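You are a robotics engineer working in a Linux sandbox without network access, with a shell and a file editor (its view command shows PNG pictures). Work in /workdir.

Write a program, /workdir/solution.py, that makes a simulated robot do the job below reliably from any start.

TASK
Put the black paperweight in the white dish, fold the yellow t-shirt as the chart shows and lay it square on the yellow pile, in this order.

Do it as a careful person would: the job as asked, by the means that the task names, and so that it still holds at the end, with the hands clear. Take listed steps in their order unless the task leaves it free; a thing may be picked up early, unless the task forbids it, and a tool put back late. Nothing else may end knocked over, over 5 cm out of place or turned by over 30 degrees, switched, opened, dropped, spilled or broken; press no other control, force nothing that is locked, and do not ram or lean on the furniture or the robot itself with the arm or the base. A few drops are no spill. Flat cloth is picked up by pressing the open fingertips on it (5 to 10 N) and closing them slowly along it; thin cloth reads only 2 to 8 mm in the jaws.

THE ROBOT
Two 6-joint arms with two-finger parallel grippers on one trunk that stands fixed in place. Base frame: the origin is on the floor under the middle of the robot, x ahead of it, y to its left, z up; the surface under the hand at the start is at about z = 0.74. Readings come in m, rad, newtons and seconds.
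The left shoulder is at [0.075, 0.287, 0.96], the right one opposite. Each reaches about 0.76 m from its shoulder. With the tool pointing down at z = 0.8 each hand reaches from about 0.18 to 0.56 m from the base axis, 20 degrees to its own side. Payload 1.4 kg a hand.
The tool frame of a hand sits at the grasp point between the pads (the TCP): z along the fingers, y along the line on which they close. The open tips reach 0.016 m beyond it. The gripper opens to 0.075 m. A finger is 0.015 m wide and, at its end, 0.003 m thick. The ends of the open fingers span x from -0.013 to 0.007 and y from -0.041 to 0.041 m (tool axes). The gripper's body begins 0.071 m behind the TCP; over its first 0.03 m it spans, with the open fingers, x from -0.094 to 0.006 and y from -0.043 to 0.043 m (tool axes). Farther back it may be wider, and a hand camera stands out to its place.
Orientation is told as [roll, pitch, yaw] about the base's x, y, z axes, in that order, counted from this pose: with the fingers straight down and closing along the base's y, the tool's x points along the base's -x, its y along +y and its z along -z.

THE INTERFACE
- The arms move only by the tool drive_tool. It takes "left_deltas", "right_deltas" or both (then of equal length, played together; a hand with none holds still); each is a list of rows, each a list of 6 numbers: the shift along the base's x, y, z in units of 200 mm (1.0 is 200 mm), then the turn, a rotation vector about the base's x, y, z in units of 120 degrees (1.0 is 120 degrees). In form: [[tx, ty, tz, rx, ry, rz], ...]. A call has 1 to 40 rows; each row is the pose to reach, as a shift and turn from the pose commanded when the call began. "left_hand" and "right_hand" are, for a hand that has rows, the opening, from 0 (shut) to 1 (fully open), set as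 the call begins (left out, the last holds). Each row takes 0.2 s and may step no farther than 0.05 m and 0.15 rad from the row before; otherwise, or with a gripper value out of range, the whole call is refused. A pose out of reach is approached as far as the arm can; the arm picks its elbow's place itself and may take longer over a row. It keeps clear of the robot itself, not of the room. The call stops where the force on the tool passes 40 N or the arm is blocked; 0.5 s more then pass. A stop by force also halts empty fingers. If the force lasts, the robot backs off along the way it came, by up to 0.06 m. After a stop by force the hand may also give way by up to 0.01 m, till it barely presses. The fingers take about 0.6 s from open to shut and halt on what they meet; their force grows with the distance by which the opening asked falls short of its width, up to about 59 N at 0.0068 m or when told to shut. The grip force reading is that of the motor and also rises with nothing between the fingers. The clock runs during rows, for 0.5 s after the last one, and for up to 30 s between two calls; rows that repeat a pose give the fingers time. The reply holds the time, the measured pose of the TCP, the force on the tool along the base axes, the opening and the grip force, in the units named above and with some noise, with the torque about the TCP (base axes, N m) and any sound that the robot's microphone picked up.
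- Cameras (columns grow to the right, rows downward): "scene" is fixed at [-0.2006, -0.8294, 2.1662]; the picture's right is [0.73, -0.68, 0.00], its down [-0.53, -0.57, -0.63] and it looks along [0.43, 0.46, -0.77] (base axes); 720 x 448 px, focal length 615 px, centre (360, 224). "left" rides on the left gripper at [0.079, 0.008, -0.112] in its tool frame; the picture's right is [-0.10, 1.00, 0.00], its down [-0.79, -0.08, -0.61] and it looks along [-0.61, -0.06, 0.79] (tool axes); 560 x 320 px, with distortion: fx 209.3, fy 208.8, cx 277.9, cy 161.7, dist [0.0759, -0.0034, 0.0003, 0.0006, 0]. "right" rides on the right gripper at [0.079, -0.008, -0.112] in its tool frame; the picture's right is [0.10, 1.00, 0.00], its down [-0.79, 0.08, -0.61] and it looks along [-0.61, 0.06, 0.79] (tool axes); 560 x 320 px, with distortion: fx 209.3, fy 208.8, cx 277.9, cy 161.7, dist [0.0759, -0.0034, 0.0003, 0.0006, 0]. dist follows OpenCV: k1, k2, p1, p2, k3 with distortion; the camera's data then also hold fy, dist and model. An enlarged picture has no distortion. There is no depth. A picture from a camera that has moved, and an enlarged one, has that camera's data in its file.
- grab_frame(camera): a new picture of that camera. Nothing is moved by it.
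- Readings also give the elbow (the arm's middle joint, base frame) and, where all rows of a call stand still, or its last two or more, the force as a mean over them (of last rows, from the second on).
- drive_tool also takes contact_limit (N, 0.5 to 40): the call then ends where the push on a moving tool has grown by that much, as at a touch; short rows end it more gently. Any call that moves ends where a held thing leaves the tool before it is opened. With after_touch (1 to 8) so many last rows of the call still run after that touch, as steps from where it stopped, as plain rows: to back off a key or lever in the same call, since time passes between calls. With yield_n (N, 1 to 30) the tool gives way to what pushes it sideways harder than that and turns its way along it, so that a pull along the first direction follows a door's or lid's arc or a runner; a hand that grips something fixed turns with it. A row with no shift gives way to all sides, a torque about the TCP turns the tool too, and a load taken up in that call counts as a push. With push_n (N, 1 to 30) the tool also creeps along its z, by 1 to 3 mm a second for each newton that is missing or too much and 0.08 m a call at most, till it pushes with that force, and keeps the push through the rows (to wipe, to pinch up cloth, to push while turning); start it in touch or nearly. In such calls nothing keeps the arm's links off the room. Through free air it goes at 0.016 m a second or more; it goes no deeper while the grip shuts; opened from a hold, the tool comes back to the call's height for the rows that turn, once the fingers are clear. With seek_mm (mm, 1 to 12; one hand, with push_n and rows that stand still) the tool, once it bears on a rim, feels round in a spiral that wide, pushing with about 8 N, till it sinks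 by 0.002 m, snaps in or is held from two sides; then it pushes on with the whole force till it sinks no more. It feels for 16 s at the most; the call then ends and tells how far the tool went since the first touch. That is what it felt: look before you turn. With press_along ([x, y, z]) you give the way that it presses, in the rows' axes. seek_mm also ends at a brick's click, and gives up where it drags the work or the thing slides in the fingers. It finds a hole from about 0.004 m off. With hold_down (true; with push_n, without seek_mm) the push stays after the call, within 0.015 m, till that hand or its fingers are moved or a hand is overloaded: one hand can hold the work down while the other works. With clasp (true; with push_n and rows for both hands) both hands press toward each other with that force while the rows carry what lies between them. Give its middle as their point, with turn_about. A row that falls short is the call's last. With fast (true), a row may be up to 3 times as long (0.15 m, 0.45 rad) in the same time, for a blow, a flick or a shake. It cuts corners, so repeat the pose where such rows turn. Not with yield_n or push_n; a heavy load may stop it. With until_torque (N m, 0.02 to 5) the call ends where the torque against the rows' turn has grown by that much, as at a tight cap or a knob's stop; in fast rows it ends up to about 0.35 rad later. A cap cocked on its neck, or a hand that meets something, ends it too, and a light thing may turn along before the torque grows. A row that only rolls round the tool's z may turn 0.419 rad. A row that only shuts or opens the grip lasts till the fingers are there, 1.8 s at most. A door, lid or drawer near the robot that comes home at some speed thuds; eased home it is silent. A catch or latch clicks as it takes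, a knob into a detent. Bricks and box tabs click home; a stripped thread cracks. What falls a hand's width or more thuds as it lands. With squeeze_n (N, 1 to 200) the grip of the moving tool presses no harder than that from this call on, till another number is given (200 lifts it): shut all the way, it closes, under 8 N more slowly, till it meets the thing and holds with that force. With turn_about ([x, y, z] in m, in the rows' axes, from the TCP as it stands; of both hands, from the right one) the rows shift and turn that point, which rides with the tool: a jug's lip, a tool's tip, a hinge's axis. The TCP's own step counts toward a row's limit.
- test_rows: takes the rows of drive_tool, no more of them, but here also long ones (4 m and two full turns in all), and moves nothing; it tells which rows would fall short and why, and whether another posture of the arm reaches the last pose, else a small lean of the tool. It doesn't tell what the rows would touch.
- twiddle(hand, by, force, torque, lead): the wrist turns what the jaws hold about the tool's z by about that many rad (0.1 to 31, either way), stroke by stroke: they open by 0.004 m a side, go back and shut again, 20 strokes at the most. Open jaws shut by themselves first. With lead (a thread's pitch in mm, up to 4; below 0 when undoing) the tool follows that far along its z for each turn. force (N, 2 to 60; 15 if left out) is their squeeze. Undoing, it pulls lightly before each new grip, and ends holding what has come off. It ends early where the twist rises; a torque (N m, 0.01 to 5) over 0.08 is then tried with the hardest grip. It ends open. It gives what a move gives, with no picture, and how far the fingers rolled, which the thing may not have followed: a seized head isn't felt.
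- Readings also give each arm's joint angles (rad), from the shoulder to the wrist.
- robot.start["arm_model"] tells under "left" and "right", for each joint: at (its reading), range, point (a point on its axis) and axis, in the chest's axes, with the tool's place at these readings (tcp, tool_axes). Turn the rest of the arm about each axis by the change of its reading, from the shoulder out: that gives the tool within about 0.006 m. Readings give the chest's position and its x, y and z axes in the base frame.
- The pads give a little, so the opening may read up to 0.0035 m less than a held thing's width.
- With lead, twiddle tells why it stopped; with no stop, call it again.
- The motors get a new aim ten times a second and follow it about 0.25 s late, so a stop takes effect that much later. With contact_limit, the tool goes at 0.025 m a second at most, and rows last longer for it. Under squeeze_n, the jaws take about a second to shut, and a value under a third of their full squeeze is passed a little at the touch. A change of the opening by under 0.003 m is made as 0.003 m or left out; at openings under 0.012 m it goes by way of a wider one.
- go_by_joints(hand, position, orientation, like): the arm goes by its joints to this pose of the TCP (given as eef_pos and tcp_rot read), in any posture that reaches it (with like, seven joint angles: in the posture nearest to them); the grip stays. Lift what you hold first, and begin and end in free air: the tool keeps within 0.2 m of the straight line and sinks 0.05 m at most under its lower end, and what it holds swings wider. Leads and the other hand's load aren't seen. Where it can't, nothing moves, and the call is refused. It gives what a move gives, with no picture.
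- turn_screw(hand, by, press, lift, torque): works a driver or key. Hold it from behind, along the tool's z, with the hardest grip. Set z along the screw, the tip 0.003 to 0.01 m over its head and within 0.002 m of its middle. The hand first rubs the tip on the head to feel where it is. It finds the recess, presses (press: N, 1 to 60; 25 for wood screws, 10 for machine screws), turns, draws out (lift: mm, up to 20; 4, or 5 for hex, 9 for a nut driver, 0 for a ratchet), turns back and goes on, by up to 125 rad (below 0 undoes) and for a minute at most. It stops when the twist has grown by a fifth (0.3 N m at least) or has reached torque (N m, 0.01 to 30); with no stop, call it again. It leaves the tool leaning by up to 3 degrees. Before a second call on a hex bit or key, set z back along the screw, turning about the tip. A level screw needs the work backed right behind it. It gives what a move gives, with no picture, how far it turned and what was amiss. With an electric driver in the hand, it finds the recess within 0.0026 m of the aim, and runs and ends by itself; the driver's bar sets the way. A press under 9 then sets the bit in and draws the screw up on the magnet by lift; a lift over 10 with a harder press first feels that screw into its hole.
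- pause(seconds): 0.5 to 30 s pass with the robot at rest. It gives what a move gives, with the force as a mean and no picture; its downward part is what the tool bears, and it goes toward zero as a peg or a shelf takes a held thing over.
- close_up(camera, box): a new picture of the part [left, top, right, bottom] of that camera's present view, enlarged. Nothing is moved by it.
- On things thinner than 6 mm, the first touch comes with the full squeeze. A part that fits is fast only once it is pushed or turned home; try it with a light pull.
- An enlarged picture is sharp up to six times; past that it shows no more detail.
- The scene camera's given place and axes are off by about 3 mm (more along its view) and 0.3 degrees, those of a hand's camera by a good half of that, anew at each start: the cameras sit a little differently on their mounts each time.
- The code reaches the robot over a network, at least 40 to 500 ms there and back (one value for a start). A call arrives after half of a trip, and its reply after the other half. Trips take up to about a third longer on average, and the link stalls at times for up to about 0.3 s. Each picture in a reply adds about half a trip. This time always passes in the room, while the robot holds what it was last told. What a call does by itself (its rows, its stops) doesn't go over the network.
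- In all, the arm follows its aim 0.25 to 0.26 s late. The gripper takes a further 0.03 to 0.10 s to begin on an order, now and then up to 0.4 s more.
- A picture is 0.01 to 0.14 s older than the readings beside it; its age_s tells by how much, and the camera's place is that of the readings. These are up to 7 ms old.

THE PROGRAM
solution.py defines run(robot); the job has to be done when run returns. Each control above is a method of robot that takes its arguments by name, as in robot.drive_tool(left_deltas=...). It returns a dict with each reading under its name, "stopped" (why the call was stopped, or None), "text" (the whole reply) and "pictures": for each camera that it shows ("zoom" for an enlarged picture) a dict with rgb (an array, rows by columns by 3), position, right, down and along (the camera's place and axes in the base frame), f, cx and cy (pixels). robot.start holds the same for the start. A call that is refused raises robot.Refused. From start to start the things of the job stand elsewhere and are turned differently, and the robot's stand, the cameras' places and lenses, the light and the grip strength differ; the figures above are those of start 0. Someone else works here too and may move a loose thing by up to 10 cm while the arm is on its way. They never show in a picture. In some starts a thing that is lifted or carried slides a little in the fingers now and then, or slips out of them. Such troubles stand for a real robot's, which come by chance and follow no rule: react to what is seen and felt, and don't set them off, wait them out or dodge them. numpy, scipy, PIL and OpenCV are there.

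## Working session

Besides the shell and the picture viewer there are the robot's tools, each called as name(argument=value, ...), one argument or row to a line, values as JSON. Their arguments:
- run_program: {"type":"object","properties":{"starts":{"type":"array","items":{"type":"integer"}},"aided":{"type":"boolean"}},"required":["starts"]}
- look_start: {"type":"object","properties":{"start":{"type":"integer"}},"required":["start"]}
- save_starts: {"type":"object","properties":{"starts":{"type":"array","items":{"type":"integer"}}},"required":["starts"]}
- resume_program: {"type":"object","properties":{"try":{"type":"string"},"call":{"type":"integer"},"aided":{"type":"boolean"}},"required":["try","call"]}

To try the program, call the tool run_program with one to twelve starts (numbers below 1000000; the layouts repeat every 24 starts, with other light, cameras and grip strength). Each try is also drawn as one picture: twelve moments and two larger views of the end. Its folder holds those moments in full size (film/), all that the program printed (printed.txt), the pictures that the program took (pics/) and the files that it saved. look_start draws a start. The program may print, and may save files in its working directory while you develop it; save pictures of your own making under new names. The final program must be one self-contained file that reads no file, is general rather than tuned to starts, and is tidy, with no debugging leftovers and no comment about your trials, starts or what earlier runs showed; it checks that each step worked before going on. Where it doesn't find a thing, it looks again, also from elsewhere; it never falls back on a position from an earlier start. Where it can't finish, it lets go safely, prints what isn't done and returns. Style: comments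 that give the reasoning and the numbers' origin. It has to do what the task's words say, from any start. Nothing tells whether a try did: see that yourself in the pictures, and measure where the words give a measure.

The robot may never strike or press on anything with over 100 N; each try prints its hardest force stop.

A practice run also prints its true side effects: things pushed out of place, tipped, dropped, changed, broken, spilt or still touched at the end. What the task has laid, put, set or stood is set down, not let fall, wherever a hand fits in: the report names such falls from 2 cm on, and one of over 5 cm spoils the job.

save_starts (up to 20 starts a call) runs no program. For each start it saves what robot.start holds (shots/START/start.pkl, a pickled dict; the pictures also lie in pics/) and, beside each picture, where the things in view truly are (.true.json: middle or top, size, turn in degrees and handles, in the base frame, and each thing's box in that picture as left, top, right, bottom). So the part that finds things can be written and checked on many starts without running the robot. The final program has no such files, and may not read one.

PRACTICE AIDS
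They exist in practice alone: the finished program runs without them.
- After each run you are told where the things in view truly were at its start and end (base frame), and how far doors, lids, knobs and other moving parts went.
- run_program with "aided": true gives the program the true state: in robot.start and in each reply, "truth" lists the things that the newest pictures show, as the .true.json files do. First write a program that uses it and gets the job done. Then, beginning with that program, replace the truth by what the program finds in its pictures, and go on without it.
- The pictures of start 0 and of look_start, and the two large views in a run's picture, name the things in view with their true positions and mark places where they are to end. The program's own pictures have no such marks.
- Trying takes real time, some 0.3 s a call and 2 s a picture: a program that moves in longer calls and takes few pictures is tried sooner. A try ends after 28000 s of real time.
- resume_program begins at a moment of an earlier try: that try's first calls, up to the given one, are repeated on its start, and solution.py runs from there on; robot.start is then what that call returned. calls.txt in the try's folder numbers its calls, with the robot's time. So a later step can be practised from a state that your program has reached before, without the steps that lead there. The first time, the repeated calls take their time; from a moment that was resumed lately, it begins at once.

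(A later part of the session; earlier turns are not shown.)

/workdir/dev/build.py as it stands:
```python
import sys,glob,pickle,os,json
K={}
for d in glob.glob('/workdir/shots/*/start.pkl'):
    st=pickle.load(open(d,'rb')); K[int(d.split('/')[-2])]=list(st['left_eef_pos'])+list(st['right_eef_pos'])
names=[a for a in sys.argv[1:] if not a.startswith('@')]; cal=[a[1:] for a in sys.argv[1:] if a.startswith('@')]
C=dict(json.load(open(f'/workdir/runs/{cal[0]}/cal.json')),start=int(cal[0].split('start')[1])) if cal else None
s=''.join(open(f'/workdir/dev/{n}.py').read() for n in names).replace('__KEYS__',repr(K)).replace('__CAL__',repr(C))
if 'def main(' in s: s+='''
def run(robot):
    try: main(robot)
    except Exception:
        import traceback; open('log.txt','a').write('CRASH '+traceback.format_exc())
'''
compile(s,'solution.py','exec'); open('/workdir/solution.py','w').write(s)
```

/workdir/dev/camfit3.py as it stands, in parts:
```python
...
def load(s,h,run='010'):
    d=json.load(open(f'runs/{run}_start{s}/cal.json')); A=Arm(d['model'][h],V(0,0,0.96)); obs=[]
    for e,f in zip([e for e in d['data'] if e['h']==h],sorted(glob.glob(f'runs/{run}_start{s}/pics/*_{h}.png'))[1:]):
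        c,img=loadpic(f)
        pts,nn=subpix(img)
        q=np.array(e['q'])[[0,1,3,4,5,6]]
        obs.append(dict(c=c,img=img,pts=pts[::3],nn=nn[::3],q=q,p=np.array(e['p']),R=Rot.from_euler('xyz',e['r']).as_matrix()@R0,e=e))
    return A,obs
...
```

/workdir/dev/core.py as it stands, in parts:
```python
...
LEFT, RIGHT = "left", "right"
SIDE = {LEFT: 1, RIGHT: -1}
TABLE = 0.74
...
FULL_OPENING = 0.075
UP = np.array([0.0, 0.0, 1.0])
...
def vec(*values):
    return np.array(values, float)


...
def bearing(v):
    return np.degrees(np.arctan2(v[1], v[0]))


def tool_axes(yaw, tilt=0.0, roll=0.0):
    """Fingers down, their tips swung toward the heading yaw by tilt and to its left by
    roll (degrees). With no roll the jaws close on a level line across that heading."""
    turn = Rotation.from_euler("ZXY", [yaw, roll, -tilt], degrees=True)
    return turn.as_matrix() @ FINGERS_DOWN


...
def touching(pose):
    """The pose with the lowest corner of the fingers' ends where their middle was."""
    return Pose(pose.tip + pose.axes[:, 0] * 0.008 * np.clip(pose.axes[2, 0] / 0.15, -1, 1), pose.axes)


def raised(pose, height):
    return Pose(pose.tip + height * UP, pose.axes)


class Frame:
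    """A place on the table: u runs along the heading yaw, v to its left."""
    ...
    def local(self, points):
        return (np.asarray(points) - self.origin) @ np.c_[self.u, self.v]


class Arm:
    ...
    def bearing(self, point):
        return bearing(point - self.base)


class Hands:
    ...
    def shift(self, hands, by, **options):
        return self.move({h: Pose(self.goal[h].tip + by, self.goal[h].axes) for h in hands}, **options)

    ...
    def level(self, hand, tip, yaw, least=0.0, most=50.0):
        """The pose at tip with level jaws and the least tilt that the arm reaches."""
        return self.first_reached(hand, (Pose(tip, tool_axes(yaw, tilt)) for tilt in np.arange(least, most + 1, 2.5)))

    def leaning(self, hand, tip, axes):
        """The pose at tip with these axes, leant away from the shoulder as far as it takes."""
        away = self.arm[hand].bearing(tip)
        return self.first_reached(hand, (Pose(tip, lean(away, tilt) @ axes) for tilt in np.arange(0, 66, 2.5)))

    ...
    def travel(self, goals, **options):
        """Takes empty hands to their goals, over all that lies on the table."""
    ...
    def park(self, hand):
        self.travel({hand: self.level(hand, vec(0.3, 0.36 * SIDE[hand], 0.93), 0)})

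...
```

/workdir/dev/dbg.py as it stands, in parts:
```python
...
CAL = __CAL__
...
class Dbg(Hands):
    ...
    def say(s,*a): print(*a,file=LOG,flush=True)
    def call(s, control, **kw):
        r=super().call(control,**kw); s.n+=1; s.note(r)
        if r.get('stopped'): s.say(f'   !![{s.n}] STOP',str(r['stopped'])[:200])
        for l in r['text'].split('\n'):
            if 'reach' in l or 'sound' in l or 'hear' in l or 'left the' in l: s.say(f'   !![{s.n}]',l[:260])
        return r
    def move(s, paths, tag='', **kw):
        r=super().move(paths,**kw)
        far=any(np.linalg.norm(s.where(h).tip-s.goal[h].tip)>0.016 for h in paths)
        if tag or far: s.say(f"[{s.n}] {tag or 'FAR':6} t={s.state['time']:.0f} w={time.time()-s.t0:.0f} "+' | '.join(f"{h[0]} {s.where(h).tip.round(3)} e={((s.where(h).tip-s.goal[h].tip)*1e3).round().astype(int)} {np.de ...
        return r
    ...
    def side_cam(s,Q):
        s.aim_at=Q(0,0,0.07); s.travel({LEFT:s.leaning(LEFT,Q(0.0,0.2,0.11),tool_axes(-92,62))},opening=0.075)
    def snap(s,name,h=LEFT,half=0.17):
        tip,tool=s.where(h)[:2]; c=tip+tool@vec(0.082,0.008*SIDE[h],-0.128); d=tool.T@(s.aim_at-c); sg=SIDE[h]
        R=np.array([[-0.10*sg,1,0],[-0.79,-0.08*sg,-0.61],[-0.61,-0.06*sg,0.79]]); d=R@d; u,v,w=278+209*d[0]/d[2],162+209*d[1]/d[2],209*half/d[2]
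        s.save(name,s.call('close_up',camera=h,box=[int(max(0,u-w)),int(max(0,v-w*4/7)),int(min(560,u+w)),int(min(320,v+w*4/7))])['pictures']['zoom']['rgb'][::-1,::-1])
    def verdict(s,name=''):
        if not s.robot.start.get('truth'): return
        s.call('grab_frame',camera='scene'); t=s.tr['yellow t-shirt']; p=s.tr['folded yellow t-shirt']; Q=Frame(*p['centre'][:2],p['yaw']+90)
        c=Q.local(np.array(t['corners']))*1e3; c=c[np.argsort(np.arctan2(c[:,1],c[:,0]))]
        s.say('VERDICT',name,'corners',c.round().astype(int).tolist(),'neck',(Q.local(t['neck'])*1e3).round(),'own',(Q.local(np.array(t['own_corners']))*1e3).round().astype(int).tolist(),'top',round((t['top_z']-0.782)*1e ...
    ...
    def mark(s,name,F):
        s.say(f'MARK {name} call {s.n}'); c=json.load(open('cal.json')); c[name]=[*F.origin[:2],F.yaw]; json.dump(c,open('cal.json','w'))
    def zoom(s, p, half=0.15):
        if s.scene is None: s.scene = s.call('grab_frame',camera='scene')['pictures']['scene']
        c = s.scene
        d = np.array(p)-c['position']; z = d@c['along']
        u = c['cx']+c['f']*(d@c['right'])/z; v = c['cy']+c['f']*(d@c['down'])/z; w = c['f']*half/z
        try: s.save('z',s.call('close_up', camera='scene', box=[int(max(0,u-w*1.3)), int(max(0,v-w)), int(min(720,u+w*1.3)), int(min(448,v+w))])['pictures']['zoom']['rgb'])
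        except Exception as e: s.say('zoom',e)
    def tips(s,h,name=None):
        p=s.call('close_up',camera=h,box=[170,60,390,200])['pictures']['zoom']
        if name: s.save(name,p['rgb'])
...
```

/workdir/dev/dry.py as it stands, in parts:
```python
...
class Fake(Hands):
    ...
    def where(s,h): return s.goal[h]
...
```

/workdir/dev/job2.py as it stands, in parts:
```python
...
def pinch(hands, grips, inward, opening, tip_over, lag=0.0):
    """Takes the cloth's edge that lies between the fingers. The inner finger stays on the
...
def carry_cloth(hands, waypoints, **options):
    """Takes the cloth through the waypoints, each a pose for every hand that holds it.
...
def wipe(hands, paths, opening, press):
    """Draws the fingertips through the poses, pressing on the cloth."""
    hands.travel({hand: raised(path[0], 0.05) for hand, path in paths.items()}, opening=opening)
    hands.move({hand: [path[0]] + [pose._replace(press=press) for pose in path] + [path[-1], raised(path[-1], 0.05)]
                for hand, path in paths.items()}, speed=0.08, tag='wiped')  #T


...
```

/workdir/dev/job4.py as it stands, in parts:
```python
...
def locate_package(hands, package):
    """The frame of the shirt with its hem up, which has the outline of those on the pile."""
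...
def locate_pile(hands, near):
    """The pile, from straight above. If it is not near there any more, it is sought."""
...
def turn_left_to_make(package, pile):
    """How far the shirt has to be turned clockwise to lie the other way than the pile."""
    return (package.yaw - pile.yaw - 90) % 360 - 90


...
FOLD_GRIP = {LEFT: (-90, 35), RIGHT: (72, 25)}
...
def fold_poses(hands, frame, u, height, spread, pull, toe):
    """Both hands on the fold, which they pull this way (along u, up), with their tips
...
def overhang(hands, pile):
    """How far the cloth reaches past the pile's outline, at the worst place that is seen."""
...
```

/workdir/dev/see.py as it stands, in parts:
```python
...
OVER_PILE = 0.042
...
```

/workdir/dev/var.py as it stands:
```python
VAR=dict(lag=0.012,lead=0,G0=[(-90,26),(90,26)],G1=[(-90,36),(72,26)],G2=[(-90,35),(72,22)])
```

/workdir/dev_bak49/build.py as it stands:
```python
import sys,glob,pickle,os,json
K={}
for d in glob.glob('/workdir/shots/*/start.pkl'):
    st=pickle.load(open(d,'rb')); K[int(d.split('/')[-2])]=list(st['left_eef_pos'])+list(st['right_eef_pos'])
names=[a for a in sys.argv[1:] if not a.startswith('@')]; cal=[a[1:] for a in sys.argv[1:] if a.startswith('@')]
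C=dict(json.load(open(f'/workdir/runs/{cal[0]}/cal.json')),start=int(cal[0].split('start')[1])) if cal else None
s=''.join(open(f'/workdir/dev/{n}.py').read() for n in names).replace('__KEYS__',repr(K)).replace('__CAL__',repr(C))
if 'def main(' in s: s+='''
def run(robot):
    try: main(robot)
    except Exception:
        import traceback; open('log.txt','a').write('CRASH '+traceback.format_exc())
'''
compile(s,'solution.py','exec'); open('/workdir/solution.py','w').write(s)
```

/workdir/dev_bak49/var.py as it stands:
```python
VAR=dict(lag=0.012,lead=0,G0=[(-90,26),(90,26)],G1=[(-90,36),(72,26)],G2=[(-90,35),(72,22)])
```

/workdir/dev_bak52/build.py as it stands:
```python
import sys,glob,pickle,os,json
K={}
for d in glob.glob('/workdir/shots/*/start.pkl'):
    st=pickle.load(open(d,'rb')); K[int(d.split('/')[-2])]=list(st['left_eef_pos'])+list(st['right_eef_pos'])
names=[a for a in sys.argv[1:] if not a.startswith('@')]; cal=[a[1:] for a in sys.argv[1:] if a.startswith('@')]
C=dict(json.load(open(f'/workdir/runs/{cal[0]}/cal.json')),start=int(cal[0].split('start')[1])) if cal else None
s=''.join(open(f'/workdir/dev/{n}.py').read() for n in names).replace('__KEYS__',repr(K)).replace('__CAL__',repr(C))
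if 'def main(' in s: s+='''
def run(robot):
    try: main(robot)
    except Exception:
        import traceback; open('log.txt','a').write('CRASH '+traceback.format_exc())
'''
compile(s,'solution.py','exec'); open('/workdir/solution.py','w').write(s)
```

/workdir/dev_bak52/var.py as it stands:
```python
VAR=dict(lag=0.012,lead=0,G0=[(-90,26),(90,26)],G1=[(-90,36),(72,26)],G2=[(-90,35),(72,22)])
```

View /tmp/sheet.png

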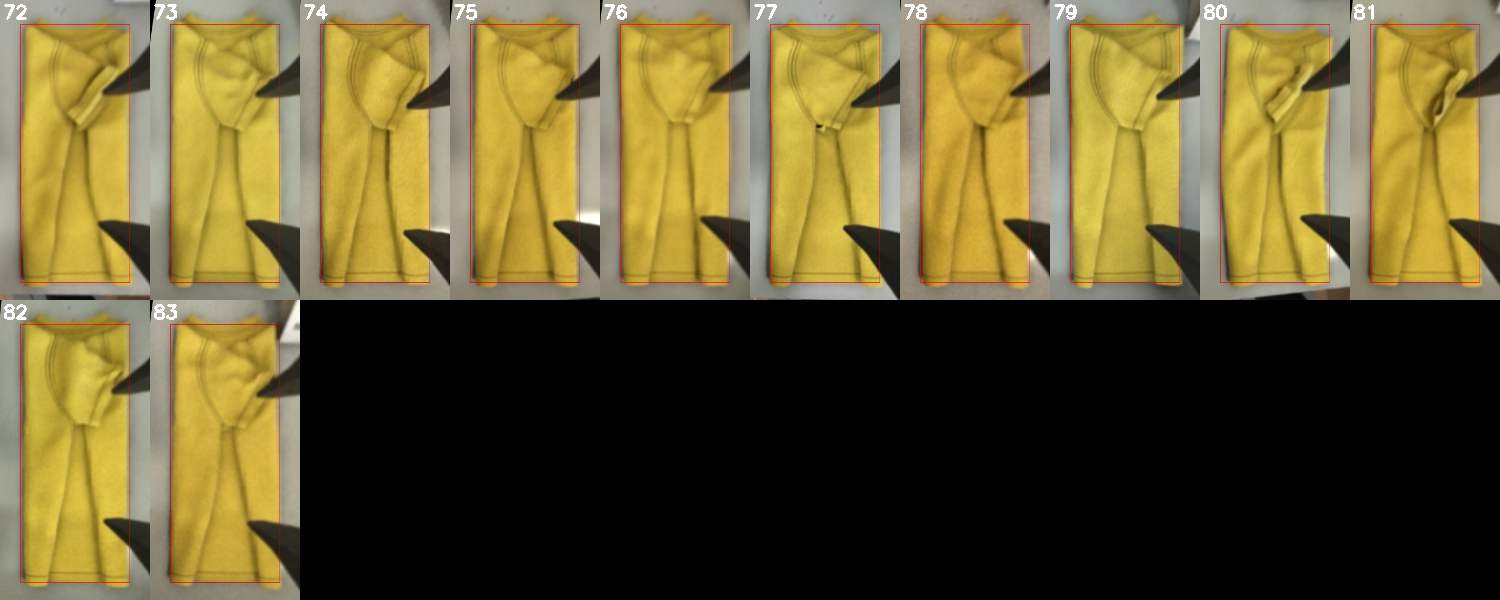

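```bash
cd /workdir && cp -r dev dev_bak54 && cat dev/e31.py dev/e30.py; grep -h MARK runs/054_start{72,74,75,79}/log.txt; grep -n "collar" dev/late.py dev/e2*.py | head -20; cat dev/dry.py
```

```text
def main(robot):
    b=Dbg(robot); S=survey(b); Q=put_weight_in_dish(b); b.things(); b.mark('pile',Q); b.mark('shirt',S)
    S=fold_sides(b,S); b.mark('sides',S)
    F=fold_hem(b,S); b.mark('pack',F)
    F=spin(b,F,Q); b.park(LEFT); Q=locate_pile(b,Q); b.mark('pile',Q); b.mark('spun',F)
    turn_onto_pile(b,F,Q); b.verdict('laid'); b.side_cam(Q); b.mark('laid',Q); b.snap('laid',half=0.15); outline_on_pile(b,Q)

def own(b,F,tag):
    b.call('grab_frame',camera='scene'); t=b.tr['yellow t-shirt']; o=np.array(t['own_corners'][:2]+[t['neck']])
    c=(b.where(LEFT).tip+b.where(RIGHT).tip)/2; L=np.c_[F.local(o)-F.local(c),o[:,2]-TABLE]; k=(F.local(np.array(t['corners']))-F.local(c))[:,1]
    b.say('OWN',tag,round((c[2]-TABLE)*1e3),(L*1e3).round().astype(int).tolist(),'v',round(k.max()*1e3),round(k.min()*1e3))
def fposes(hands, frame, u, height, spread, pull, grip, lead):
    lead = lead * unit(vec(*pull))
    tips = {hand: frame(u + side * lead[0], spread[hand], height + side * lead[1]) for hand, side in SIDE.items()}
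    for more in np.arange(-near_stand(tips[LEFT][0]), 76, 2.5):
        poses = {hand: Pose(tips[hand], lean(frame.yaw, more) @ tool_axes(frame.yaw + yaw, tilt)) for hand, (yaw, tilt) in zip(SIDE,grip)}
        if all(hands.arm[hand].reaches(pose) for hand, pose in poses.items()):
            return poses
    raise OutOfReach("the pile is out of reach")
def main(robot):
    P.update(VAR); G0,G1,G2=(np.array(P[k],float) for k in ('G0','G1','G2'))
    b=Dbg(robot); F=Frame(*CAL['spun']); Q=Frame(*CAL['pile'])
    opening = P['top']; E = Frame(*F(FOLD, 0)[:2], (F.yaw % 360) - 180)
    grips = {hand: touching(b.level(hand, E(-P['tc'], SIDE[hand] * P['fs'], 0.003), E.yaw + yaw, tilt)) for hand, (yaw, tilt) in zip(SIDE,G0)}
    b.travel({hand: raised(grip, 0.08) for hand, grip in grips.items()}, opening=opening); own(b,E,'before')
    pinch(b, grips, -E.u, opening, P['lag'], P.get('press',6)); own(b,E,'pinched')
    spread={hand: E.local(b.where(hand).tip)[1] + side * P.get('taut2', 0.004) for hand, side in SIDE.items()}
    def go(F,way,neck,speed=0.12):
        poses=[fposes(b,F,u,h,spread,(u-neck,h),g,P['lead']) for u,h,g in way]
        b.move({k:[p[k] for p in poses] for k in SIDE},speed=speed,rest=1); own(b,F,'')
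    Gl=np.array(P.get('Gl',G0),float)
    go(E,[(-0.05,0.06,Gl),(-0.09,0.15,Gl),(-0.1,0.26,Gl)],-0.1); b.zoom(E(-0.1,0,0.15))
    go(E,[(-0.1,0.26,G1)],-0.1)
    go(Q,[(0.125,OVER_PILE+0.215,G1)],0.125,0.15); b.zoom(Q(0.1,0,0.15))
    lay=[(u,OVER_PILE+h,G2+t*(G1-G2)) for (u,h),t in zip(P['lay'],(1,1,1,0.7,0.3,0))]
    go(Q,lay[:3],0.125,0.1); go(Q,lay[3:],0.125,0.1)
    let_go(b, SIDE, -P['ft'] * Q.u, 0.04); b.verdict('laid'); b.side_cam(Q); b.pile_view(Q); b.snap('laid',half=0.15)
MARK pile call 38
MARK shirt call 38
MARK sides call 86
MARK strip call 89
MARK pack call 111
MARK pile call 119
MARK spun call 119
MARK laid call 146
MARK pile call 38
MARK shirt call 38
MARK sides call 87
MARK strip call 94
MARK pack call 116
MARK pile call 124
MARK spun call 124
MARK laid call 140
MARK pile call 38
MARK shirt call 38
MARK sides call 82
MARK strip call 89
MARK pack call 111
MARK pile call 119
MARK spun call 119
MARK laid call 146
MARK pile call 38
MARK shirt call 38
MARK sides call 76
MARK strip call 83
MARK pack call 105
MARK pile call 113
MARK spun call 113
MARK laid call 129
dev/e2.py:29:    test((V(0.52,-0.18,0.8),ori(-46,48)),(V(0.52,-0.33,0.8),ori(0,0)),'pile collar')
"""Kinematic dry run of the whole job over made-up layouts: finds poses out of reach."""
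import sys,glob,json,traceback
import numpy as np
src=''.join(open(f'/workdir/dev/{n}.py').read() for n in 'core see job1 job2 job3 job4'.split())
src='\n'.join(l for l in src.split('\n') if not l.rstrip().endswith('#D'))
exec(src)
for l in open('/workdir/dev/dbg.py'):
    if l.startswith('P='): exec(l)
class Fake(Hands):
    def __init__(s,c):
        s.arm={k:Arm(k,c['model'][k],vec(0,0,0.96)) for k in SIDE}; s.aim={k:s.arm[k].zero.copy() for k in SIDE}; s.goal={}; s.shut=dict.fromkeys(SIDE,False); s.op={}; s.notes=[]; s.stage=''
        for k in SIDE: s.arm[k].error=np.array(c['error'][k]); s.goal[k]=Pose(*s.arm[k].true_pose(s.aim[k])[:2])
        s.thick=0.0065
    def where(s,h): return s.goal[h]
    def opening(s,h): return s.thick if s.shut[h] else s.op.get(h,0.075)
    def look(s,h): return None
    def move(s,paths,opening=None,**k):
        for h,path in paths.items():
            worst=0; low=1
            for p in [path] if isinstance(path,Pose) else path:
                a=s.goal[h]; n=max(1,int(max(np.linalg.norm(p.tip-a.tip),0.25*np.linalg.norm(turn_between(a.axes,p.axes)))/0.04))
                for i in range(n):
                    w=between(a,p,(i+1)/n); s.aim[h],m=s.arm[h].solve(w,s.aim[h]); t,ax,_=s.arm[h].true_pose(s.aim[h])
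                    worst=max(worst,np.linalg.norm(t-w.tip),0.1*np.linalg.norm(turn_between(ax,w.axes)))
                s.goal[h]=p
            if worst>0.008: s.notes.append(f'{sys._getframe(1).f_code.co_name}/{sys._getframe(2).f_code.co_name} {h[0]} {worst*1e3:.0f}')
            if opening is not None: s.shut[h]=opening==0; s.op[h]=opening
class Edges:
    def __init__(s,*a): pass
    def beyond(s,*a,**k): return 0.0
def refit(shape,frame,*a,**k): return frame,1.0
def locate_shirt(h,S): view_of(h,S,0.22); return S
def locate_strip(h,S): view_of(h,S,0.22); return S,0.0
def locate_package(h,S): view_of(h,S,0,0); return S
def locate_pile(h,Q): view_of_pile(h,Q); return Q
def roll_at_hem(*a): return np.nan
def side_edge(e,f,side,st,near=0): return np.full(len(st),0.088)
def job(c,S,Q,dish):
    b=Fake(c)
    def stage(f):
        try: return f()
        except Trouble as e: b.notes.append('TROUBLE '+str(e)+' '+'/'.join(x.name for x in traceback.extract_tb(e.__traceback__)[2:]))
    def surv():
        b.travel({LEFT: b.level(LEFT, vec(0.38, 0.24, 0.94), -75),RIGHT: b.level(RIGHT, vec(0.36, -0.14, 0.94), 80)})
        for u, v, height, turn, tilt in (0.27, 0.19, 0.13, -40, 0), (0.12, 0.15, 0.16, 30, -5), (0.09, 0.16, 0.09, -40, -10):
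            goals = {}
            for hand, side in SIDE.items():
                tip = np.maximum(S(u, side * v, height), (0.27, -1, 0)); goals[hand] = b.level(hand, tip, b.arm[hand].bearing(tip) + side * turn, tilt)
            b.travel(goals)
    def weight():
        b.park(LEFT); away=b.arm[RIGHT].bearing(dish); b.look_at(RIGHT,dish,0.25,away)
        tilt=np.degrees(np.arccos(-b.level(RIGHT, dish + 0.06 * UP + 0.005 * heading(away), away, 5).axes[2, 2]))
        w=Q(-0.018,0.004,OVER_PILE); b.look_at(RIGHT,Q(0,0,OVER_PILE),0.28,b.arm[RIGHT].bearing(Q.origin)); b.look_at(RIGHT,w,0.2,b.arm[RIGHT].bearing(w),tilt)
        b.thick=0.046; take_weight(b,w,tilt); globals()['find_dish']=lambda *a,**k:None; carry_weight(b,dish,Q,tilt); b.thick=0.0065; b.park(RIGHT)
    stage(surv); stage(weight); stage(lambda:fold_sides(b,S)); F=stage(lambda:fold_hem(b,S))
    F=F and stage(lambda:spin(b,F,Q))
    if F: stage(lambda:(b.park(LEFT),locate_pile(b,Q),turn_onto_pile(b,F,Q),b.park(LEFT),overhang(b,Q)))
    return b.notes
if __name__=='__main__':
    rng=np.random.default_rng(int(sys.argv[1])); cals=[json.load(open(f)) for f in sorted(glob.glob('/workdir/runs/05[23]_start*/cal.json'))]
    for i in range(int(sys.argv[2])):
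        t=rng.choice([0,0.05,0.1]); c=cals[rng.integers(len(cals))]
        S=Frame(t+rng.uniform(0.15,0.205),rng.choice([-0.01,0.02,0.06,0.1,0.15,0.19,0.22]),rng.uniform(-5,5))
        Q=Frame(t+rng.uniform(0.295,0.33),rng.choice([-0.235,-0.26,-0.3,-0.33,-0.35]),rng.uniform(-8,8))
        dish=vec(Q.origin[0]+rng.uniform(0.19,0.28),rng.uniform(-0.42,-0.15),DISH_FLOOR)
        print(np.r_[S.origin[:2],S.yaw].round(2),np.r_[Q.origin[:2],Q.yaw].round(2),dish[:2].round(2),job(c,S,Q,dish),flush=True)
```

```bash
cd /workdir && cat > dev/e32.py <<'E'

P=dict(opening=0.056,clear=0.016,fs=0.068,tip=14,lag=0.008,taut=0.004,lead=(0.0075,0.0035),shoulder=0.097,
       up=[(0.035,0.03),(0.05,0.1),(0.08,0.18),(0.1,0.255)],
       down=[(-0.12,0.21),(-0.12,0.19),(-0.07,0.178),(-0.01,0.15),(0.035,0.105),(0.06,0.055),(0.068,0.028)],on=0.03,release=0.04,toe=0)
def spin2(hands, package, pile):
    spot = vec(max(0.39,pile.origin[0]+0.01), max(0.02, pile.origin[1] + 0.27), TABLE + 0.005)
    for _ in range(3):
        start, turn = package(0, 0, 0.005), turn_left_to_make(package, pile)
        turn += 7 * np.sign(turn)
        middle = (hands.arm[LEFT].bearing(start) + hands.arm[LEFT].bearing(spot)) / 2
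        places = list(np.linspace(start, spot, 4)) + [spot]*3
        path = [hands.leaning(LEFT, place, tool_axes(middle + (0.5 - share) * turn)) for place, share in zip(places, np.linspace(0, 1, 7))]
        wipe(hands, {LEFT: path}, FULL_OPENING, 3)
        package = locate_package(hands, Frame(*spot[:2], pile.yaw + 180))
        if abs(turn_left_to_make(package, pile)) < 12 and np.linalg.norm(package.origin - spot) < 0.03:
            return package
def own2(b,F,tag=''):
    if not b.robot.start.get('truth'): return
    b.call('grab_frame',camera='scene'); t=b.tr['yellow t-shirt']; o=np.array(t['own_corners'][:2]+[t['neck']])
    c=(b.where(LEFT).tip+b.where(RIGHT).tip)/2; L=np.c_[F.local(o)-F.local(c),o[:,2]-TABLE]; k=(F.local(np.array(t['corners']))-F.local(c))
    b.say('OWN',tag,round((c[2]-TABLE)*1e3),(L*1e3).round().astype(int).tolist(),'K',(k*1e3).round().astype(int).tolist(),'top',round((t['top_z']-TABLE)*1e3),'mid',((F.local(t['centre'])-F.local(c))*1e3).round(),round((t['centre'][2]-TABLE)*1e3))
def turn2(b,F,Q):
    global FOLD_LEAD
    FOLD_LEAD=vec(*P['lead']); opening=P['opening']
    E=Frame(*F(P['shoulder'],0)[:2],(F.yaw%360)-180)
    grips={h:touching(b.level(h,E(opening/2-P['clear'],side*P['fs'],0.003),E.yaw+FOLD_GRIP[h][0],FOLD_GRIP[h][1])) for h,side in SIDE.items()}
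    b.travel({h:raised(g,0.08) for h,g in grips.items()},opening=opening); own2(b,E,'before')
    ok=pinch(b,grips,E.u,opening,P['tip'],P['lag']); own2(b,E,'pinched')
    if P.get('pics'): b.tips(LEFT,'tl'); b.tips(RIGHT,'tr')
    spread={h:E.local(b.where(h).tip)[1]+side*P['taut'] for h,side in SIDE.items()}
    def poses(frame,way,plumb,dz=0): return [fold_poses(b,frame,u,h+dz,spread,(plumb-u if frame is E else u-plumb,h),P['toe']) for u,h in way]
    carry_cloth(b,[fold_poses(b,E,u,h,spread,(min(0,u-P['up'][-1][0]),h),P['toe']) for u,h in P['up']],speed=0.12,rest=1,tag='carry'); own2(b,E,'up')
    if P.get('pics'): b.zoom(E(0.1,0,0.15))
    D=P['down']; over,*down,op=poses(Q,D+[(D[-1][0]+P['on'],D[-1][1]+P.get('dz',0))],D[0][0],OVER_PILE)
    carry_cloth(b,[over],speed=0.15,rest=1,tag='carry'); own2(b,Q,'over')
    carry_cloth(b,down,speed=0.1,rest=1,tag='carry'); own2(b,Q,'down')
    if P.get('pics'): b.zoom(Q(0,0,0.06))
    b.move(op,speed=0.06,opening=P['release']); b.shift(SIDE,0.06*UP,speed=0.15)
    b.verdict('laid'); b.side_cam(Q); b.mark('laid',Q); b.snap('laid',half=0.15); b.park(LEFT); overhang(b,Q)
def main(robot):
    P.update(VAR); b=Dbg(robot); Q=Frame(*CAL['pile'])
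    if 'spun2' in CAL and not VAR.get('spin'): F=Frame(*CAL['spun2'])
    else:
        F=spin2(b,Frame(*CAL['pack']),Q); b.park(LEFT); Q=locate_pile(b,Q); b.mark('pile',Q); b.mark('spun2',F)
    turn2(b,F,Q)
E
echo "VAR=dict(pics=1)" > dev/var.py; python3 dev/build.py core see dbg job1 job2 job3 job4 var e32 @054_start79
```

```text
(no output)
```

resume_program(
  try="054_start79",
  call=105,
  aided=true,
)

```text
start 79: the program ran to its end; ended at 240 s after 24 calls; force stops 0; side effects: child tee is still touched; picture: runs/055_start79/film.png
truly, at the start (base frame, m): black paperweight middle [0.301, -0.292, 0.794], turned -91.0 degrees; tee dish top [0.532, -0.391, 0.744], turned -77.0 degrees; yellow t-shirt middle [0.406, 0.029, 0.742], its own corners (two of the hem, then the upper outer ends) [[0.179, -0.143, 0.742], [0.17, 0.189, 0.742], [0.514, 0.284, 0.743], [0.527, -0.22, 0.743]], the middle of its top edge [0.609, 0.034, 0.742], 100% lying open; folded yellow t-shirt middle [0.319, -0.296, 0.771], turned -90.0 degrees; folded yellow t-shirt middle [0.317, -0.293, 0.75], turned -93.0 degrees; white dish middle [0.532, -0.391, 0.748], turned -77.0 degrees; folding chart middle [0.744, -0.29, 0.873], turned -92.0 degrees
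truly, at the end (base frame, m): black paperweight middle [0.529, -0.393, 0.756], turned -103.0 degrees; tee dish top [0.532, -0.391, 0.744], turned -77.0 degrees; yellow t-shirt middle [0.403, 0.009, 0.899], its own corners (two of the hem, then the upper outer ends) [[0.395, 0.064, 1.01], [0.398, -0.017, 1.009], [0.347, 0.041, 0.902], [0.411, 0.0, 0.941]], the middle of its top edge [0.378, -0.024, 0.962], 12% lying open; folded yellow t-shirt middle [0.319, -0.296, 0.771], turned -90.0 degrees; folded yellow t-shirt middle [0.317, -0.293, 0.75], turned -93.0 degrees
```

```bash
cd /workdir; cat runs/055_start79/log.txt | cut -c1-220; ls runs/055_start79; cat dev/grid.py; python3 dev/grid.py 055 'tl tr z' 330
```

```text
[3] wiped  t=210 w=127 l [0.395 0.024 0.793] e=[ 5  4 -2] 1d F=[ 0  0 -2] o=75.0
    package [93. 92. 89. 89.] [87. 85. 88. 90.] fold [-4. -2.  1.] 0.92 180.4
    pile [ 0.32  -0.297] -0.0 1.0
MARK pile call 8
MARK spun2 call 8
OWN before 84 [[-4, 51, 31], [10, -63, 21], [-9, -9, 2]] K [[-1, -90], [204, -81], [181, 94], [-3, 91]] top 41 mid [100.   2.] 12
[11] low    t=229 w=148 l [0.307 0.097 0.772] e=[-5  4 -4] 2d F=[0 1 1] o=55.8 | r [ 0.307 -0.035  0.77 ] e=[-3 -5 -4] 1d F=[0 0 2] o=55.8
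    roll [14.0, -13.3]
[13] press  t=232 w=166 l [0.313 0.094 0.749] e=[-3  6  1] 2d F=[-1  7 20] o=55.8 | r [ 0.316 -0.022  0.753] e=[3 4 7] 1d F=[-2 -3 16] o=55.5
[15] pinch  t=235 w=193 l [0.35  0.081 0.748] e=[-2 -5  1] 1d F=[-3  0  9] o=6.5 | r [ 0.349 -0.017  0.75 ] e=[0 9 4] 2d F=[-2 -2  9] o=5.6
OWN pinched 9 [[-13, 31, 26], [-1, -47, 31], [-10, -19, 12]] K [[-15, -90], [175, -84], [154, 91], [-17, 72]] top 41 mid [75. -2.] 12
[19] carry  t=239 w=228 l [0.4   0.083 0.996] e=[ 1 -1 -3] 1d F=[-3  1 -2] o=5.9 | r [ 0.396 -0.022  0.99 ] e=[ 0  1 -2] 1d F=[-4 -3 -2] o=5.9
OWN up 253 [[-3, 33, 270], [1, -46, 269], [-19, -55, 223]] K [[70, -96], [8, 70], [-66, 16], [-79, -78]] top 279 mid [  4. -21.] 159
CRASH Traceback (most recent call last):
  File "solution.py", line 1501, in run
    try: main(robot)
         ~~~~^^^^^^^
  File "solution.py", line 1498, in main
    turn2(b,F,Q)
    ~~~~~^^^^^^^
  File "solution.py", line 1487, in turn2
    D=P['down']; over,*down,op=poses(Q,D+[(D[-1][0]+P['on'],D[-1][1]+P.get('dz',0))],D[0][0],OVER_PILE)
                               ~~~~~^^^^^^^^^^^^^^^^^^^^^^^^^^^^^^^^^^^^^^^^^^^^^^^^^^^^^^^^^^^^^^^^^^^
  File "solution.py", line 1484, in poses
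    def poses(frame,way,plumb,dz=0): return [fold_poses(b,frame,u,h+dz,spread,(plumb-u if frame is E else u-plumb,h),P['toe']) for u,h in way]
                                             ~~~~~~~~~~^^^^^^^^^^^^^^^^^^^^^^^^^^^^^^^^^^^^^^^^^^^^^^^^^^^^^^^^^^^^^^^^^^^^^^^
  File "solution.py", line 1374, in fold_poses
    raise OutOfReach("the pile is out of reach")
<run_path>.OutOfReach: the pile is out of reach
005_left.pkl
005_pk.png
008_right.pkl
017_tl.png
018_tr.png
022_z.png
cal.json
calls.txt
film
film.png
log.txt
pics
printed.txt
solution.py
import sys,glob,cv2,numpy as np,os
# usage: grid.py run 'pattern' height [starts...]  : one row per start
run,pat,H=sys.argv[1],sys.argv[2].split(','),int(sys.argv[3]); W=1900
ds=[f'/workdir/runs/{run}_start{s}' for s in sys.argv[4:]] or sorted(glob.glob(f'/workdir/runs/{run}_*'))
ims=[]
for d in ds:
    for f in sorted(sum((glob.glob(d+'/'+p) for p in pat),[])):
        im=cv2.imread(f); s=H/im.shape[0]; im=cv2.resize(im,None,fx=s,fy=s,interpolation=cv2.INTER_AREA)[:H]
        t=d.split('start')[-1]+':'+os.path.basename(f)[:-4]
        cv2.putText(im,t,(3,14),0,0.5,(255,255,255),3);cv2.putText(im,t,(3,14),0,0.5,(0,0,200),1); ims.append(im)
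rows=[];cur=[]
for im in ims:
    if sum(i.shape[1] for i in cur)+im.shape[1]>W: rows.append(cur);cur=[]
    cur.append(im)
rows.append(cur); w=max(sum(i.shape[1] for i in r) for r in rows); out=np.zeros((H*len(rows),w,3),np.uint8)
for k,r in enumerate(rows):
    x=0
    for im in r: out[k*H:k*H+im.shape[0],x:x+im.shape[1]]=im; x+=im.shape[1]
cv2.imwrite('/tmp/sheet.png',out); print(out.shape,len(ims))Traceback (most recent call last):
  File "/workdir/dev/grid.py", line 19, in <module>
    cv2.imwrite('/tmp/sheet.png',out); print(out.shape,len(ims))
    ~~~~~~~~~~~^^^^^^^^^^^^^^^^^^^^^^
cv2.error: OpenCV(4.12.0) /io/opencv/modules/imgcodecs/src/loadsave.cpp:1146: error: (-215:Assertion failed) !_img.empty() in function 'imwrite'
```

```bash
cd /workdir && python3 dev/grid.py 055 '*_pk.png,*_tl.png,*_tr.png,*_z.png' 330
```

```text
(660, 1448, 3) 4
```

View /tmp/sheet.png

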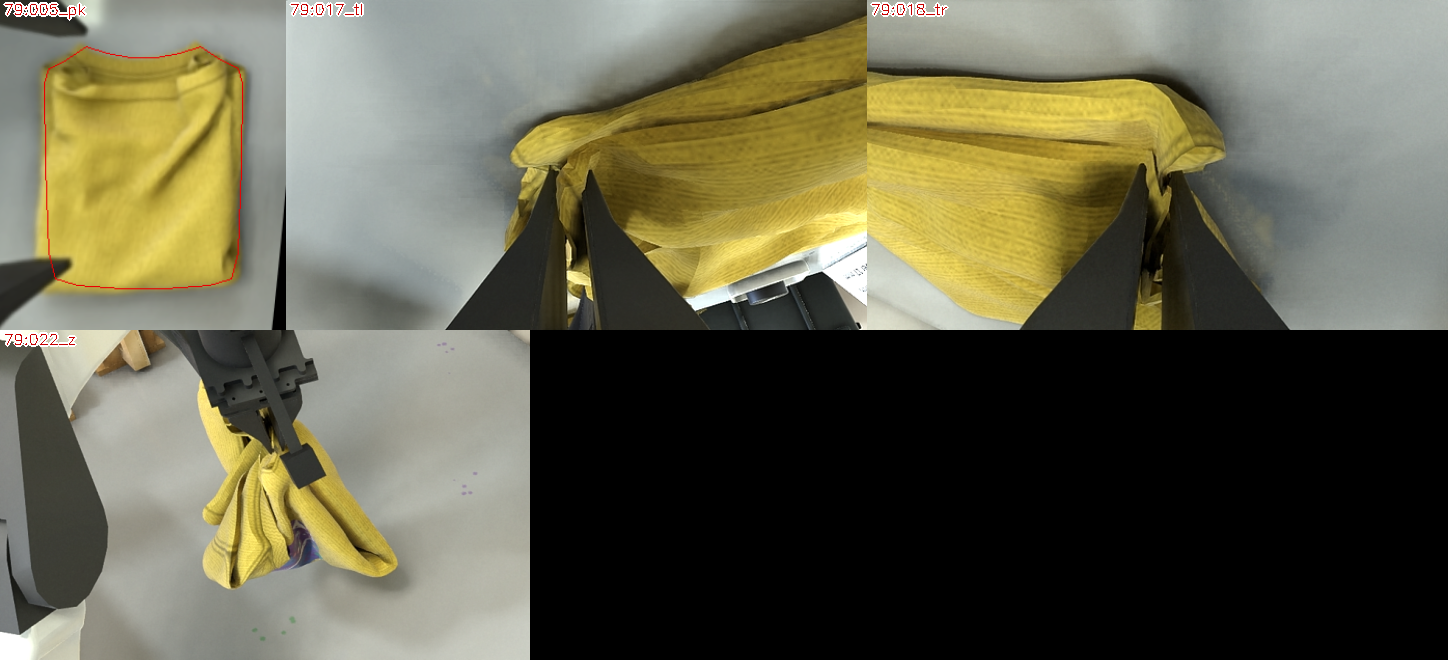

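```bash
cd /workdir && cat > /tmp/flare.py <<'E'
import glob,pickle,re,sys,json,numpy as np
def fr(x,y,yaw):
    a=np.radians(yaw); return lambda p:((np.array(p)[...,:2]-[x,y])@np.array([[np.cos(a),-np.sin(a)],[np.sin(a),np.cos(a)]])*1e3).round().astype(int)
for r in sys.argv[1:]:
  for d in sorted(glob.glob(f'/workdir/runs/{r}_start*'),key=lambda d:int(d.split('start')[1])):
    L=open(d+'/log.txt').read()
    if 'OWN' not in L: continue
    c=json.load(open(d+'/cal.json'))
    ts=re.findall(r'TS neck \[([^\]]*)\] own (\[\[.*\]\])',L); so=fr(*c['strip'])(eval(ts[-2][1])[:2]); po=fr(*c['pack'])(eval(ts[-1][1])[:2])
    hem=re.findall(r'hem (left|right) (\S+) (\S+)',L)[-2:]
    T=L[L.index('MARK spun'):]
    pin=re.findall(r'\[(\d+)\] pinch .*? l \[([^\]]*)\].*?o=([\d.]+) \| r \[([^\]]*)\].*?o=([\d.]+)',T)[-1]
    f=[x for x in sorted(glob.glob(d+'/*_left.pkl')) if int(x.split('/')[-1][:3])<int(pin[0])][-1]
    t=pickle.load(open(f,'rb'))['truth']['yellow t-shirt']; sp=fr(*c['spun'])(t['own_corners'][:2]); sz=[round((p[2]-.74)*1e3) for p in t['own_corners'][:2]]
    own=[np.array(eval(o)) for o in re.findall(r'OWN +\d+ (\[\[.*\]\])',T)]
    v=re.findall(r'VERDICT laid.*own (\[\[.*\]\])',T)[-1]; v=np.array(eval(v))
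    ov=re.findall(r'over \[([^\]]*)\] \[([^\]]*)\]',T)[-1]; ov=[np.nanmax(np.array(o.split(),float)) for o in ov]
    print(d.split('start')[1].rjust(2),'R: edge %3.0f strip %3d pack %3d spun %3d (u%3d z%2d) hang %3d (u%3d) laid %3d over %2.0f'%(1e3*float(hem[1][2]),-so[0,1],-po[0,1],-sp[0,1],sp[0,0],sz[0],own[0][0,1],own[0][0,0],v[0,1],ov[0]),
      '| L: edge %3.0f strip %3d pack %3d spun %3d (u%3d z%2d) hang %3d (u%3d) laid %3d over %2.0f'%(1e3*float(hem[0][2]),so[1,1],po[1,1],sp[1,1],sp[1,0],sz[1],-own[0][1,1],own[0][1,0],-v[1,1],ov[1]),pin[2],pin[4])
E
python3 /tmp/flare.py 053 054
```

```text
48 R: edge  88 strip  71 pack  59 spun  61 (u 88 z22) hang  68 (u-39) laid  71 over  8 | L: edge  88 strip  82 pack  76 spun  71 (u 79 z28) hang  53 (u-55) laid  81 over  8 6.2 6.6
49 R: edge  74 strip  69 pack  63 spun  61 (u 79 z19) hang  63 (u-28) laid  51 over  2 | L: edge  89 strip  81 pack  65 spun  67 (u 75 z19) hang  57 (u-41) laid  45 over  6 6.1 6.6
50 R: edge  81 strip  69 pack  57 spun  51 (u 84 z17) hang  56 (u-42) laid  47 over -4 | L: edge  90 strip  79 pack  75 spun  77 (u 80 z25) hang  53 (u-53) laid  65 over 13 6.9 6.9
51 R: edge  81 strip  68 pack  56 spun  63 (u 83 z19) hang  53 (u-49) laid  39 over  4 | L: edge  89 strip  75 pack  66 spun  55 (u 71 z23) hang  57 (u-46) laid  66 over  2 6.6 6.8
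52 R: edge  71 strip  68 pack  58 spun  42 (u 92 z25) hang  61 (u-35) laid  56 over  7 | L: edge  86 strip  81 pack  65 spun  64 (u 74 z26) hang  29 (u-37) laid  31 over  2 6.6 6.6
53 R: edge  85 strip  77 pack  22 spun  61 (u 88 z15) hang  66 (u-47) laid  72 over  5 | L: edge  93 strip  49 pack  91 spun  57 (u 78 z21) hang  35 (u-21) laid  61 over 11 8.1 6.2
54 R: edge  84 strip  75 pack  61 spun  60 (u 87 z21) hang  62 (u-47) laid  44 over -3 | L: edge  90 strip  65 pack  59 spun  57 (u 75 z20) hang  51 (u-38) laid  56 over 10 6.3 6.0
55 R: edge  74 strip  76 pack  65 spun  54 (u 88 z25) hang  65 (u-42) laid  54 over  0 | L: edge  80 strip  73 pack  62 spun  65 (u 76 z21) hang  45 (u-47) laid  59 over 17 6.8 9.4
56 R: edge  80 strip  71 pack  60 spun  59 (u 83 z24) hang  67 (u-50) laid  52 over  3 | L: edge  80 strip  76 pack  69 spun  71 (u 67 z20) hang  38 (u-42) laid  60 over 10 6.6 6.9
57 R: edge  74 strip  70 pack  52 spun  49 (u 89 z20) hang  45 (u-21) laid  52 over  1 | L: edge  84 strip  74 pack  71 spun  75 (u 71 z26) hang  49 (u-38) laid  50 over  4 6.4 6.7
58 R: edge  73 strip  75 pack  66 spun  48 (u 80 z25) hang  42 (u-47) laid  48 over -3 | L: edge  82 strip  72 pack  61 spun  74 (u 78 z23) hang  64 (u-51) laid  62 over 11 6.7 6.3
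59 R: edge  80 strip  78 pack  64 spun  57 (u 86 z24) hang  75 (u-27) laid  92 over 14 | L: edge  88 strip  72 pack  59 spun  68 (u 75 z26) hang  56 (u-43) laid  62 over  6 5.6 6.6
72 R: edge  85 strip  71 pack  55 spun  65 (u116 z22) hang  76 (u-36) laid  65 over 11 | L: edge  83 strip  75 pack  66 spun  53 (u107 z20) hang  47 (u-39) laid  47 over  7 6.2 6.0
73 R: edge  75 strip  63 pack  49 spun  55 (u 87 z18) hang  65 (u-33) laid  57 over  7 | L: edge  92 strip  85 pack  66 spun  61 (u 69 z27) hang  59 (u-35) laid  51 over -0 6.6 6.9
74 R: edge  77 strip  65 pack  57 spun  49 (u 74 z19) hang  73 (u-32) laid  76 over 15 | L: edge  88 strip  77 pack  70 spun  71 (u 70 z24) hang  48 (u-42) laid  69 over 15 6.5 6.7
75 R: edge  72 strip  65 pack  54 spun  74 (u109 z24) hang  61 (u-40) laid  52 over  7 | L: edge  83 strip  80 pack  78 spun  52 (u110 z31) hang  61 (u-38) laid  84 over 11 6.5 5.7
76 R: edge  73 strip  52 pack  50 spun  45 (u 91 z19) hang  54 (u-49) laid  56 over -2 | L: edge  87 strip  77 pack  61 spun  59 (u 70 z24) hang  45 (u-49) laid  54 over  3 7.2 6.6
77 R: edge  84 strip  83 pack  57 spun  57 (u 88 z20) hang  59 (u-44) laid  55 over  6 | L: edge  89 strip  74 pack  73 spun  73 (u 70 z24) hang  65 (u-37) laid  63 over  6 6.4 6.2
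78 R: edge  74 strip  66 pack  58 spun  47 (u151 z19) hang  50 (u-27) laid  47 over -1 | L: edge  87 strip  70 pack  56 spun  65 (u134 z24) hang  47 (u-33) laid  50 over  2 5.7 6.2
79 R: edge  77 strip  66 pack  60 spun  48 (u 93 z29) hang  84 (u-38) laid 128 over 17 | L: edge  83 strip  79 pack  61 spun  64 (u 76 z21) hang  66 (u-38) laid  63 over  7 6.8 6.8
80 R: edge  76 strip  56 pack  51 spun  68 (u103 z18) hang  61 (u-41) laid  74 over 14 | L: edge  75 strip  68 pack  53 spun  33 (u105 z26) hang  30 (u-46) laid  44 over -4 6.9 5.7
81 R: edge  82 strip  70 pack  58 spun  59 (u 85 z21) hang  65 (u-43) laid  64 over  8 | L: edge  89 strip  69 pack  65 spun  58 (u 75 z21) hang  57 (u-47) laid  62 over  7 6.1 6.8
82 R: edge  73 strip  75 pack  38 spun  40 (u 86 z19) hang  53 (u-53) laid  66 over  5 | L: edge  80 strip  67 pack  79 spun  70 (u 74 z24) hang  49 (u-59) laid  47 over  0 7.5 6.6
83 R: edge  78 strip  77 pack  65 spun  53 (u 84 z21) hang  57 (u-41) laid  52 over -2 | L: edge  92 strip  75 pack  59 spun  67 (u 62 z28) hang  41 (u-38) laid  52 over  8 6.8 6.6
```

```bash
cd /workdir && grep -l "c=take_seam" runs/*/solution.py | cut -d/ -f2 | tr '\n' ' '; echo; grep -n "def take_seam" -A22 dev/side4.py | cut -c1-200; tail -c +1500 dev/side5.py | cut -c1-220; ls -la --time-style=full-iso dev/side*.py | cut -c30-; ls -d runs/* | cut -d/ -f2 | cut -c1-3 | uniq -c | awk '{printf "%s:%s ",$2,$1}'
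```

```text
026_start0 026_start1 026_start24 026_start27 026_start29 026_start3 026_start30 026_start33 026_start34 026_start5 026_start6 026_start9 027_start1 027_start2 027_start24 027_start27 027_start29 027_start3 027_start30 027_start33 027_start4 027_start5 027_start6 027_start9 028_start1 028_start2 028_start24 028_start27 028_start29 028_start3 028_start30 028_start33 028_start4 028_start5 028_start6 028_start9 
28:def take_seam(b,h,S,sg,P):
29-    op=P['op']; u,g=seam_grip(b,h,S,sg,P); b.say('seam u',u,'tilt',np.degrees(np.arccos(-g.axes[2,2])).round())
30-    b.move({h:[up(b.goal[h],0.01),air(b,h,g.tip+[0.02,0,0.08],S.yaw)]},opening=op,speed=0.25)
31-    pinch(b,{h:g},op,{h:-sg*S.v*op/2})
32-    v=0.167-P['inside']-op/2; r=v-P['fold']; W=2*r-P['slack']
33-    def pose(s,lift=0,on=0):
34-        return air(b,h,S(u+P['bump']*np.sin(np.pi*s)+s*P['F'],sg*(v-s*W-on),lift+arc_z(s,r*P['arc'],0.010)),S.yaw)
35-    return pose
36-def both(b,S,sg,P):
37-    b.move({LEFT:b.reachable(LEFT,vec(0.42,0.3,0.9),0)},speed=0.3)
38-    c=take_seam(b,RIGHT,S,sg,P); L=lambda p:leant(p,90,P['lean'])
39-    b.move({RIGHT:L(c(0.03,0.004))},tag='lean')
40-    s=take_sleeve(b,S,S,sg,P)
41-    b.move({LEFT:[s(t) for t in SS],RIGHT:[L(c(t)) for t in SS]},speed=0.12,tag='over')
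42-    release(b,LEFT,s,P); b.move({LEFT:b.reachable(LEFT,vec(0.42,0.3,0.9),0)},speed=0.3)
43-    b.move({RIGHT:c(1)},tag='upright'); release(b,RIGHT,c,P)
44-    b.move({RIGHT:b.reachable(RIGHT,vec(0.33,-0.25,0.92),0)},speed=0.3)
45-def held(b,S,sg,P):
46-    b.move({RIGHT:b.reachable(RIGHT,vec(0.33,-0.3,0.92),20)},speed=0.3)
47-    c=take_seam(b,LEFT,S,sg,P)
48-    b.move({LEFT:[c(t) for t in SS]},speed=0.12,tag='over'); release(b,LEFT,c,P)
49-    strip_view(b,S,'a',sg)
50-    p=S(*vec(0.25,0.22*sg),0.14); d=p-b.arm[LEFT].base; r=np.linalg.norm(d[:2]); p[:2]-=d[:2]/r*max(0,r-0.5)
22,0.21*sg),0.14); d=p-b.arm[LEFT].base; r=np.linalg.norm(d[:2]); p[:2]-=d[:2]/r*max(0,r-0.5)
    b.move({LEFT:[b.reachable(LEFT,p,b.arm[LEFT].bearing(p))]},opening=0.075,rest=1,speed=0.3)
    A,n1=find_part(S,b.look(LEFT),lambda u,v:(sg*v>0.19),sg,range(-10,40,7)); b.say('sleeve',round(n1,2),(S.local(A(0.31,sg*0.23))-[0.31,sg*0.23])*1e3,round(A.yaw-S.yaw,1))
    s=take_sleeve(b,B,A,sg,P)
    b.move({LEFT:[s(t) for t in SS]},speed=0.12,tag='over'); release(b,LEFT,s,P)
    if sg<0:
        w=whole_view(b,S); S,n=refit(FLAT_SHIRT,S,[w,whole_view(b,S,0.17)],lambda u,v:v>-0.04); b.say('S',S0.local(S.origin)*1e3,round(S.yaw-S0.yaw,1),round(n,2))
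    else:
        w=whole_view(b,S,0.04); C,n=refit(FLAT_SHIRT,S,[w],lambda u,v:(abs(v)<0.07)&(u>0.4)); neck=C(0.434,0)
        pr=profile(w,S); mid=pr.mean(0); k=~np.isnan(mid); a=np.polyfit(np.array((0.02,0.06,0.1,0.15,0.2,0.25,0.3,0.35,0.4))[k],mid[k]/1e3,1)
        F=Frame(0,0,S.yaw+np.degrees(a[0])); S=Frame(*(neck-0.434*F.u)[:2],F.yaw)
    tstate(b,S0,'sleeve'); draw(b,'b',w,S); pr=profile(w,S); b.say('PROFILE',sg,pr[1].round(),*((pr[0].round(),(pr[0]-pr[1]).round()) if sg>0 else ()))
    return S
def measure(b,S,sg,S0):
    if sg<0:
        w=whole_view(b,S); S,n=refit(FLAT_SHIRT,S,[w,whole_view(b,S,0.17)],lambda u,v:v>-0.04); b.say('S',S0.local(S.origin)*1e3,round(S.yaw-S0.yaw,1),round(n,2))
    else:
        w=whole_view(b,S,0.04); C,n=refit(FLAT_SHIRT,S,[w],lambda u,v:(abs(v)<0.07)&(u>0.4)); neck=C(0.434,0)
        pr=profile(w,S); mid=pr.mean(0); k=~np.isnan(mid); a=np.polyfit(np.array((0.02,0.06,0.1,0.15,0.2,0.25,0.3,0.35,0.4))[k],mid[k]/1e3,1) if k.sum()>2 else [0]
        F=Frame(0,0,S.yaw+np.degrees(a[0])); S=Frame(*(neck-0.434*F.u)[:2],F.yaw)
    tstate(b,S0,'sleeve'); draw(b,'b',w,S); pr=profile(w,S); b.say('PROFILE',sg,pr[int(sg<0)].round(),*(((pr[0]-pr[1]).round(),) if sg>0 else ()))
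    return S
def sleeve_only(b,S,sg,P):
    p=S(*vec(0.22,0.21*sg),0.14); d=p-b.arm[LEFT].base; r=np.linalg.norm(d[:2]); p[:2]-=d[:2]/r*max(0,r-0.5)
    b.move({LEFT:[b.reachable(LEFT,p,b.arm[LEFT].bearing(p))]},opening=0.075,rest=1,speed=0.3)
    w=b.look(LEFT); A,n1=refit(FLAT_SHIRT,S,[w],lambda u,v:(sg*v>0.172)|((sg*v>0)&(u>0.35)))
    d=S.local(A(0.31,sg*0.23))-[0.31,sg*0.23]; b.say('sleeve',round(n1,2),(d*1e3).round(),round(A.yaw-S.yaw,1))
    if np.linalg.norm(d)>0.015: S=b.true_shirt(); b.say('moved')
    s=take_sleeve(b,S,A,sg,P)
    b.move({LEFT:[s(t) for t in SS]},speed=P['speed'],tag='over'); release(b,LEFT,s,P)
    return measure(b,S,sg,S)
 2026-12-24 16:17:38.329965339 +0000 dev/side2.py
 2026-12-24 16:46:06.428090192 +0000 dev/side3.py
 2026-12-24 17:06:02.054087813 +0000 dev/side4.py
 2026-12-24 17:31:49.775333575 +0000 dev/side5.py
002:1 004:1 005:1 006:1 007:1 008:2 009:6 010:6 011:8 012:4 013:4 014:6 015:6 016:7 017:1 018:3 019:1 020:1 021:1 022:1 023:10 024:8 025:8 026:12 027:12 028:12 029:2 030:1 031:12 032:10 033:2 034:1 035:1 036:1 037:1 038:4 039:1 040:1 041:1 042:8 043:8 044:8 045:1 046:1 047:1 048:1 049:12 050:12 051:9 052:12 053:12 054:12 055:1 
```

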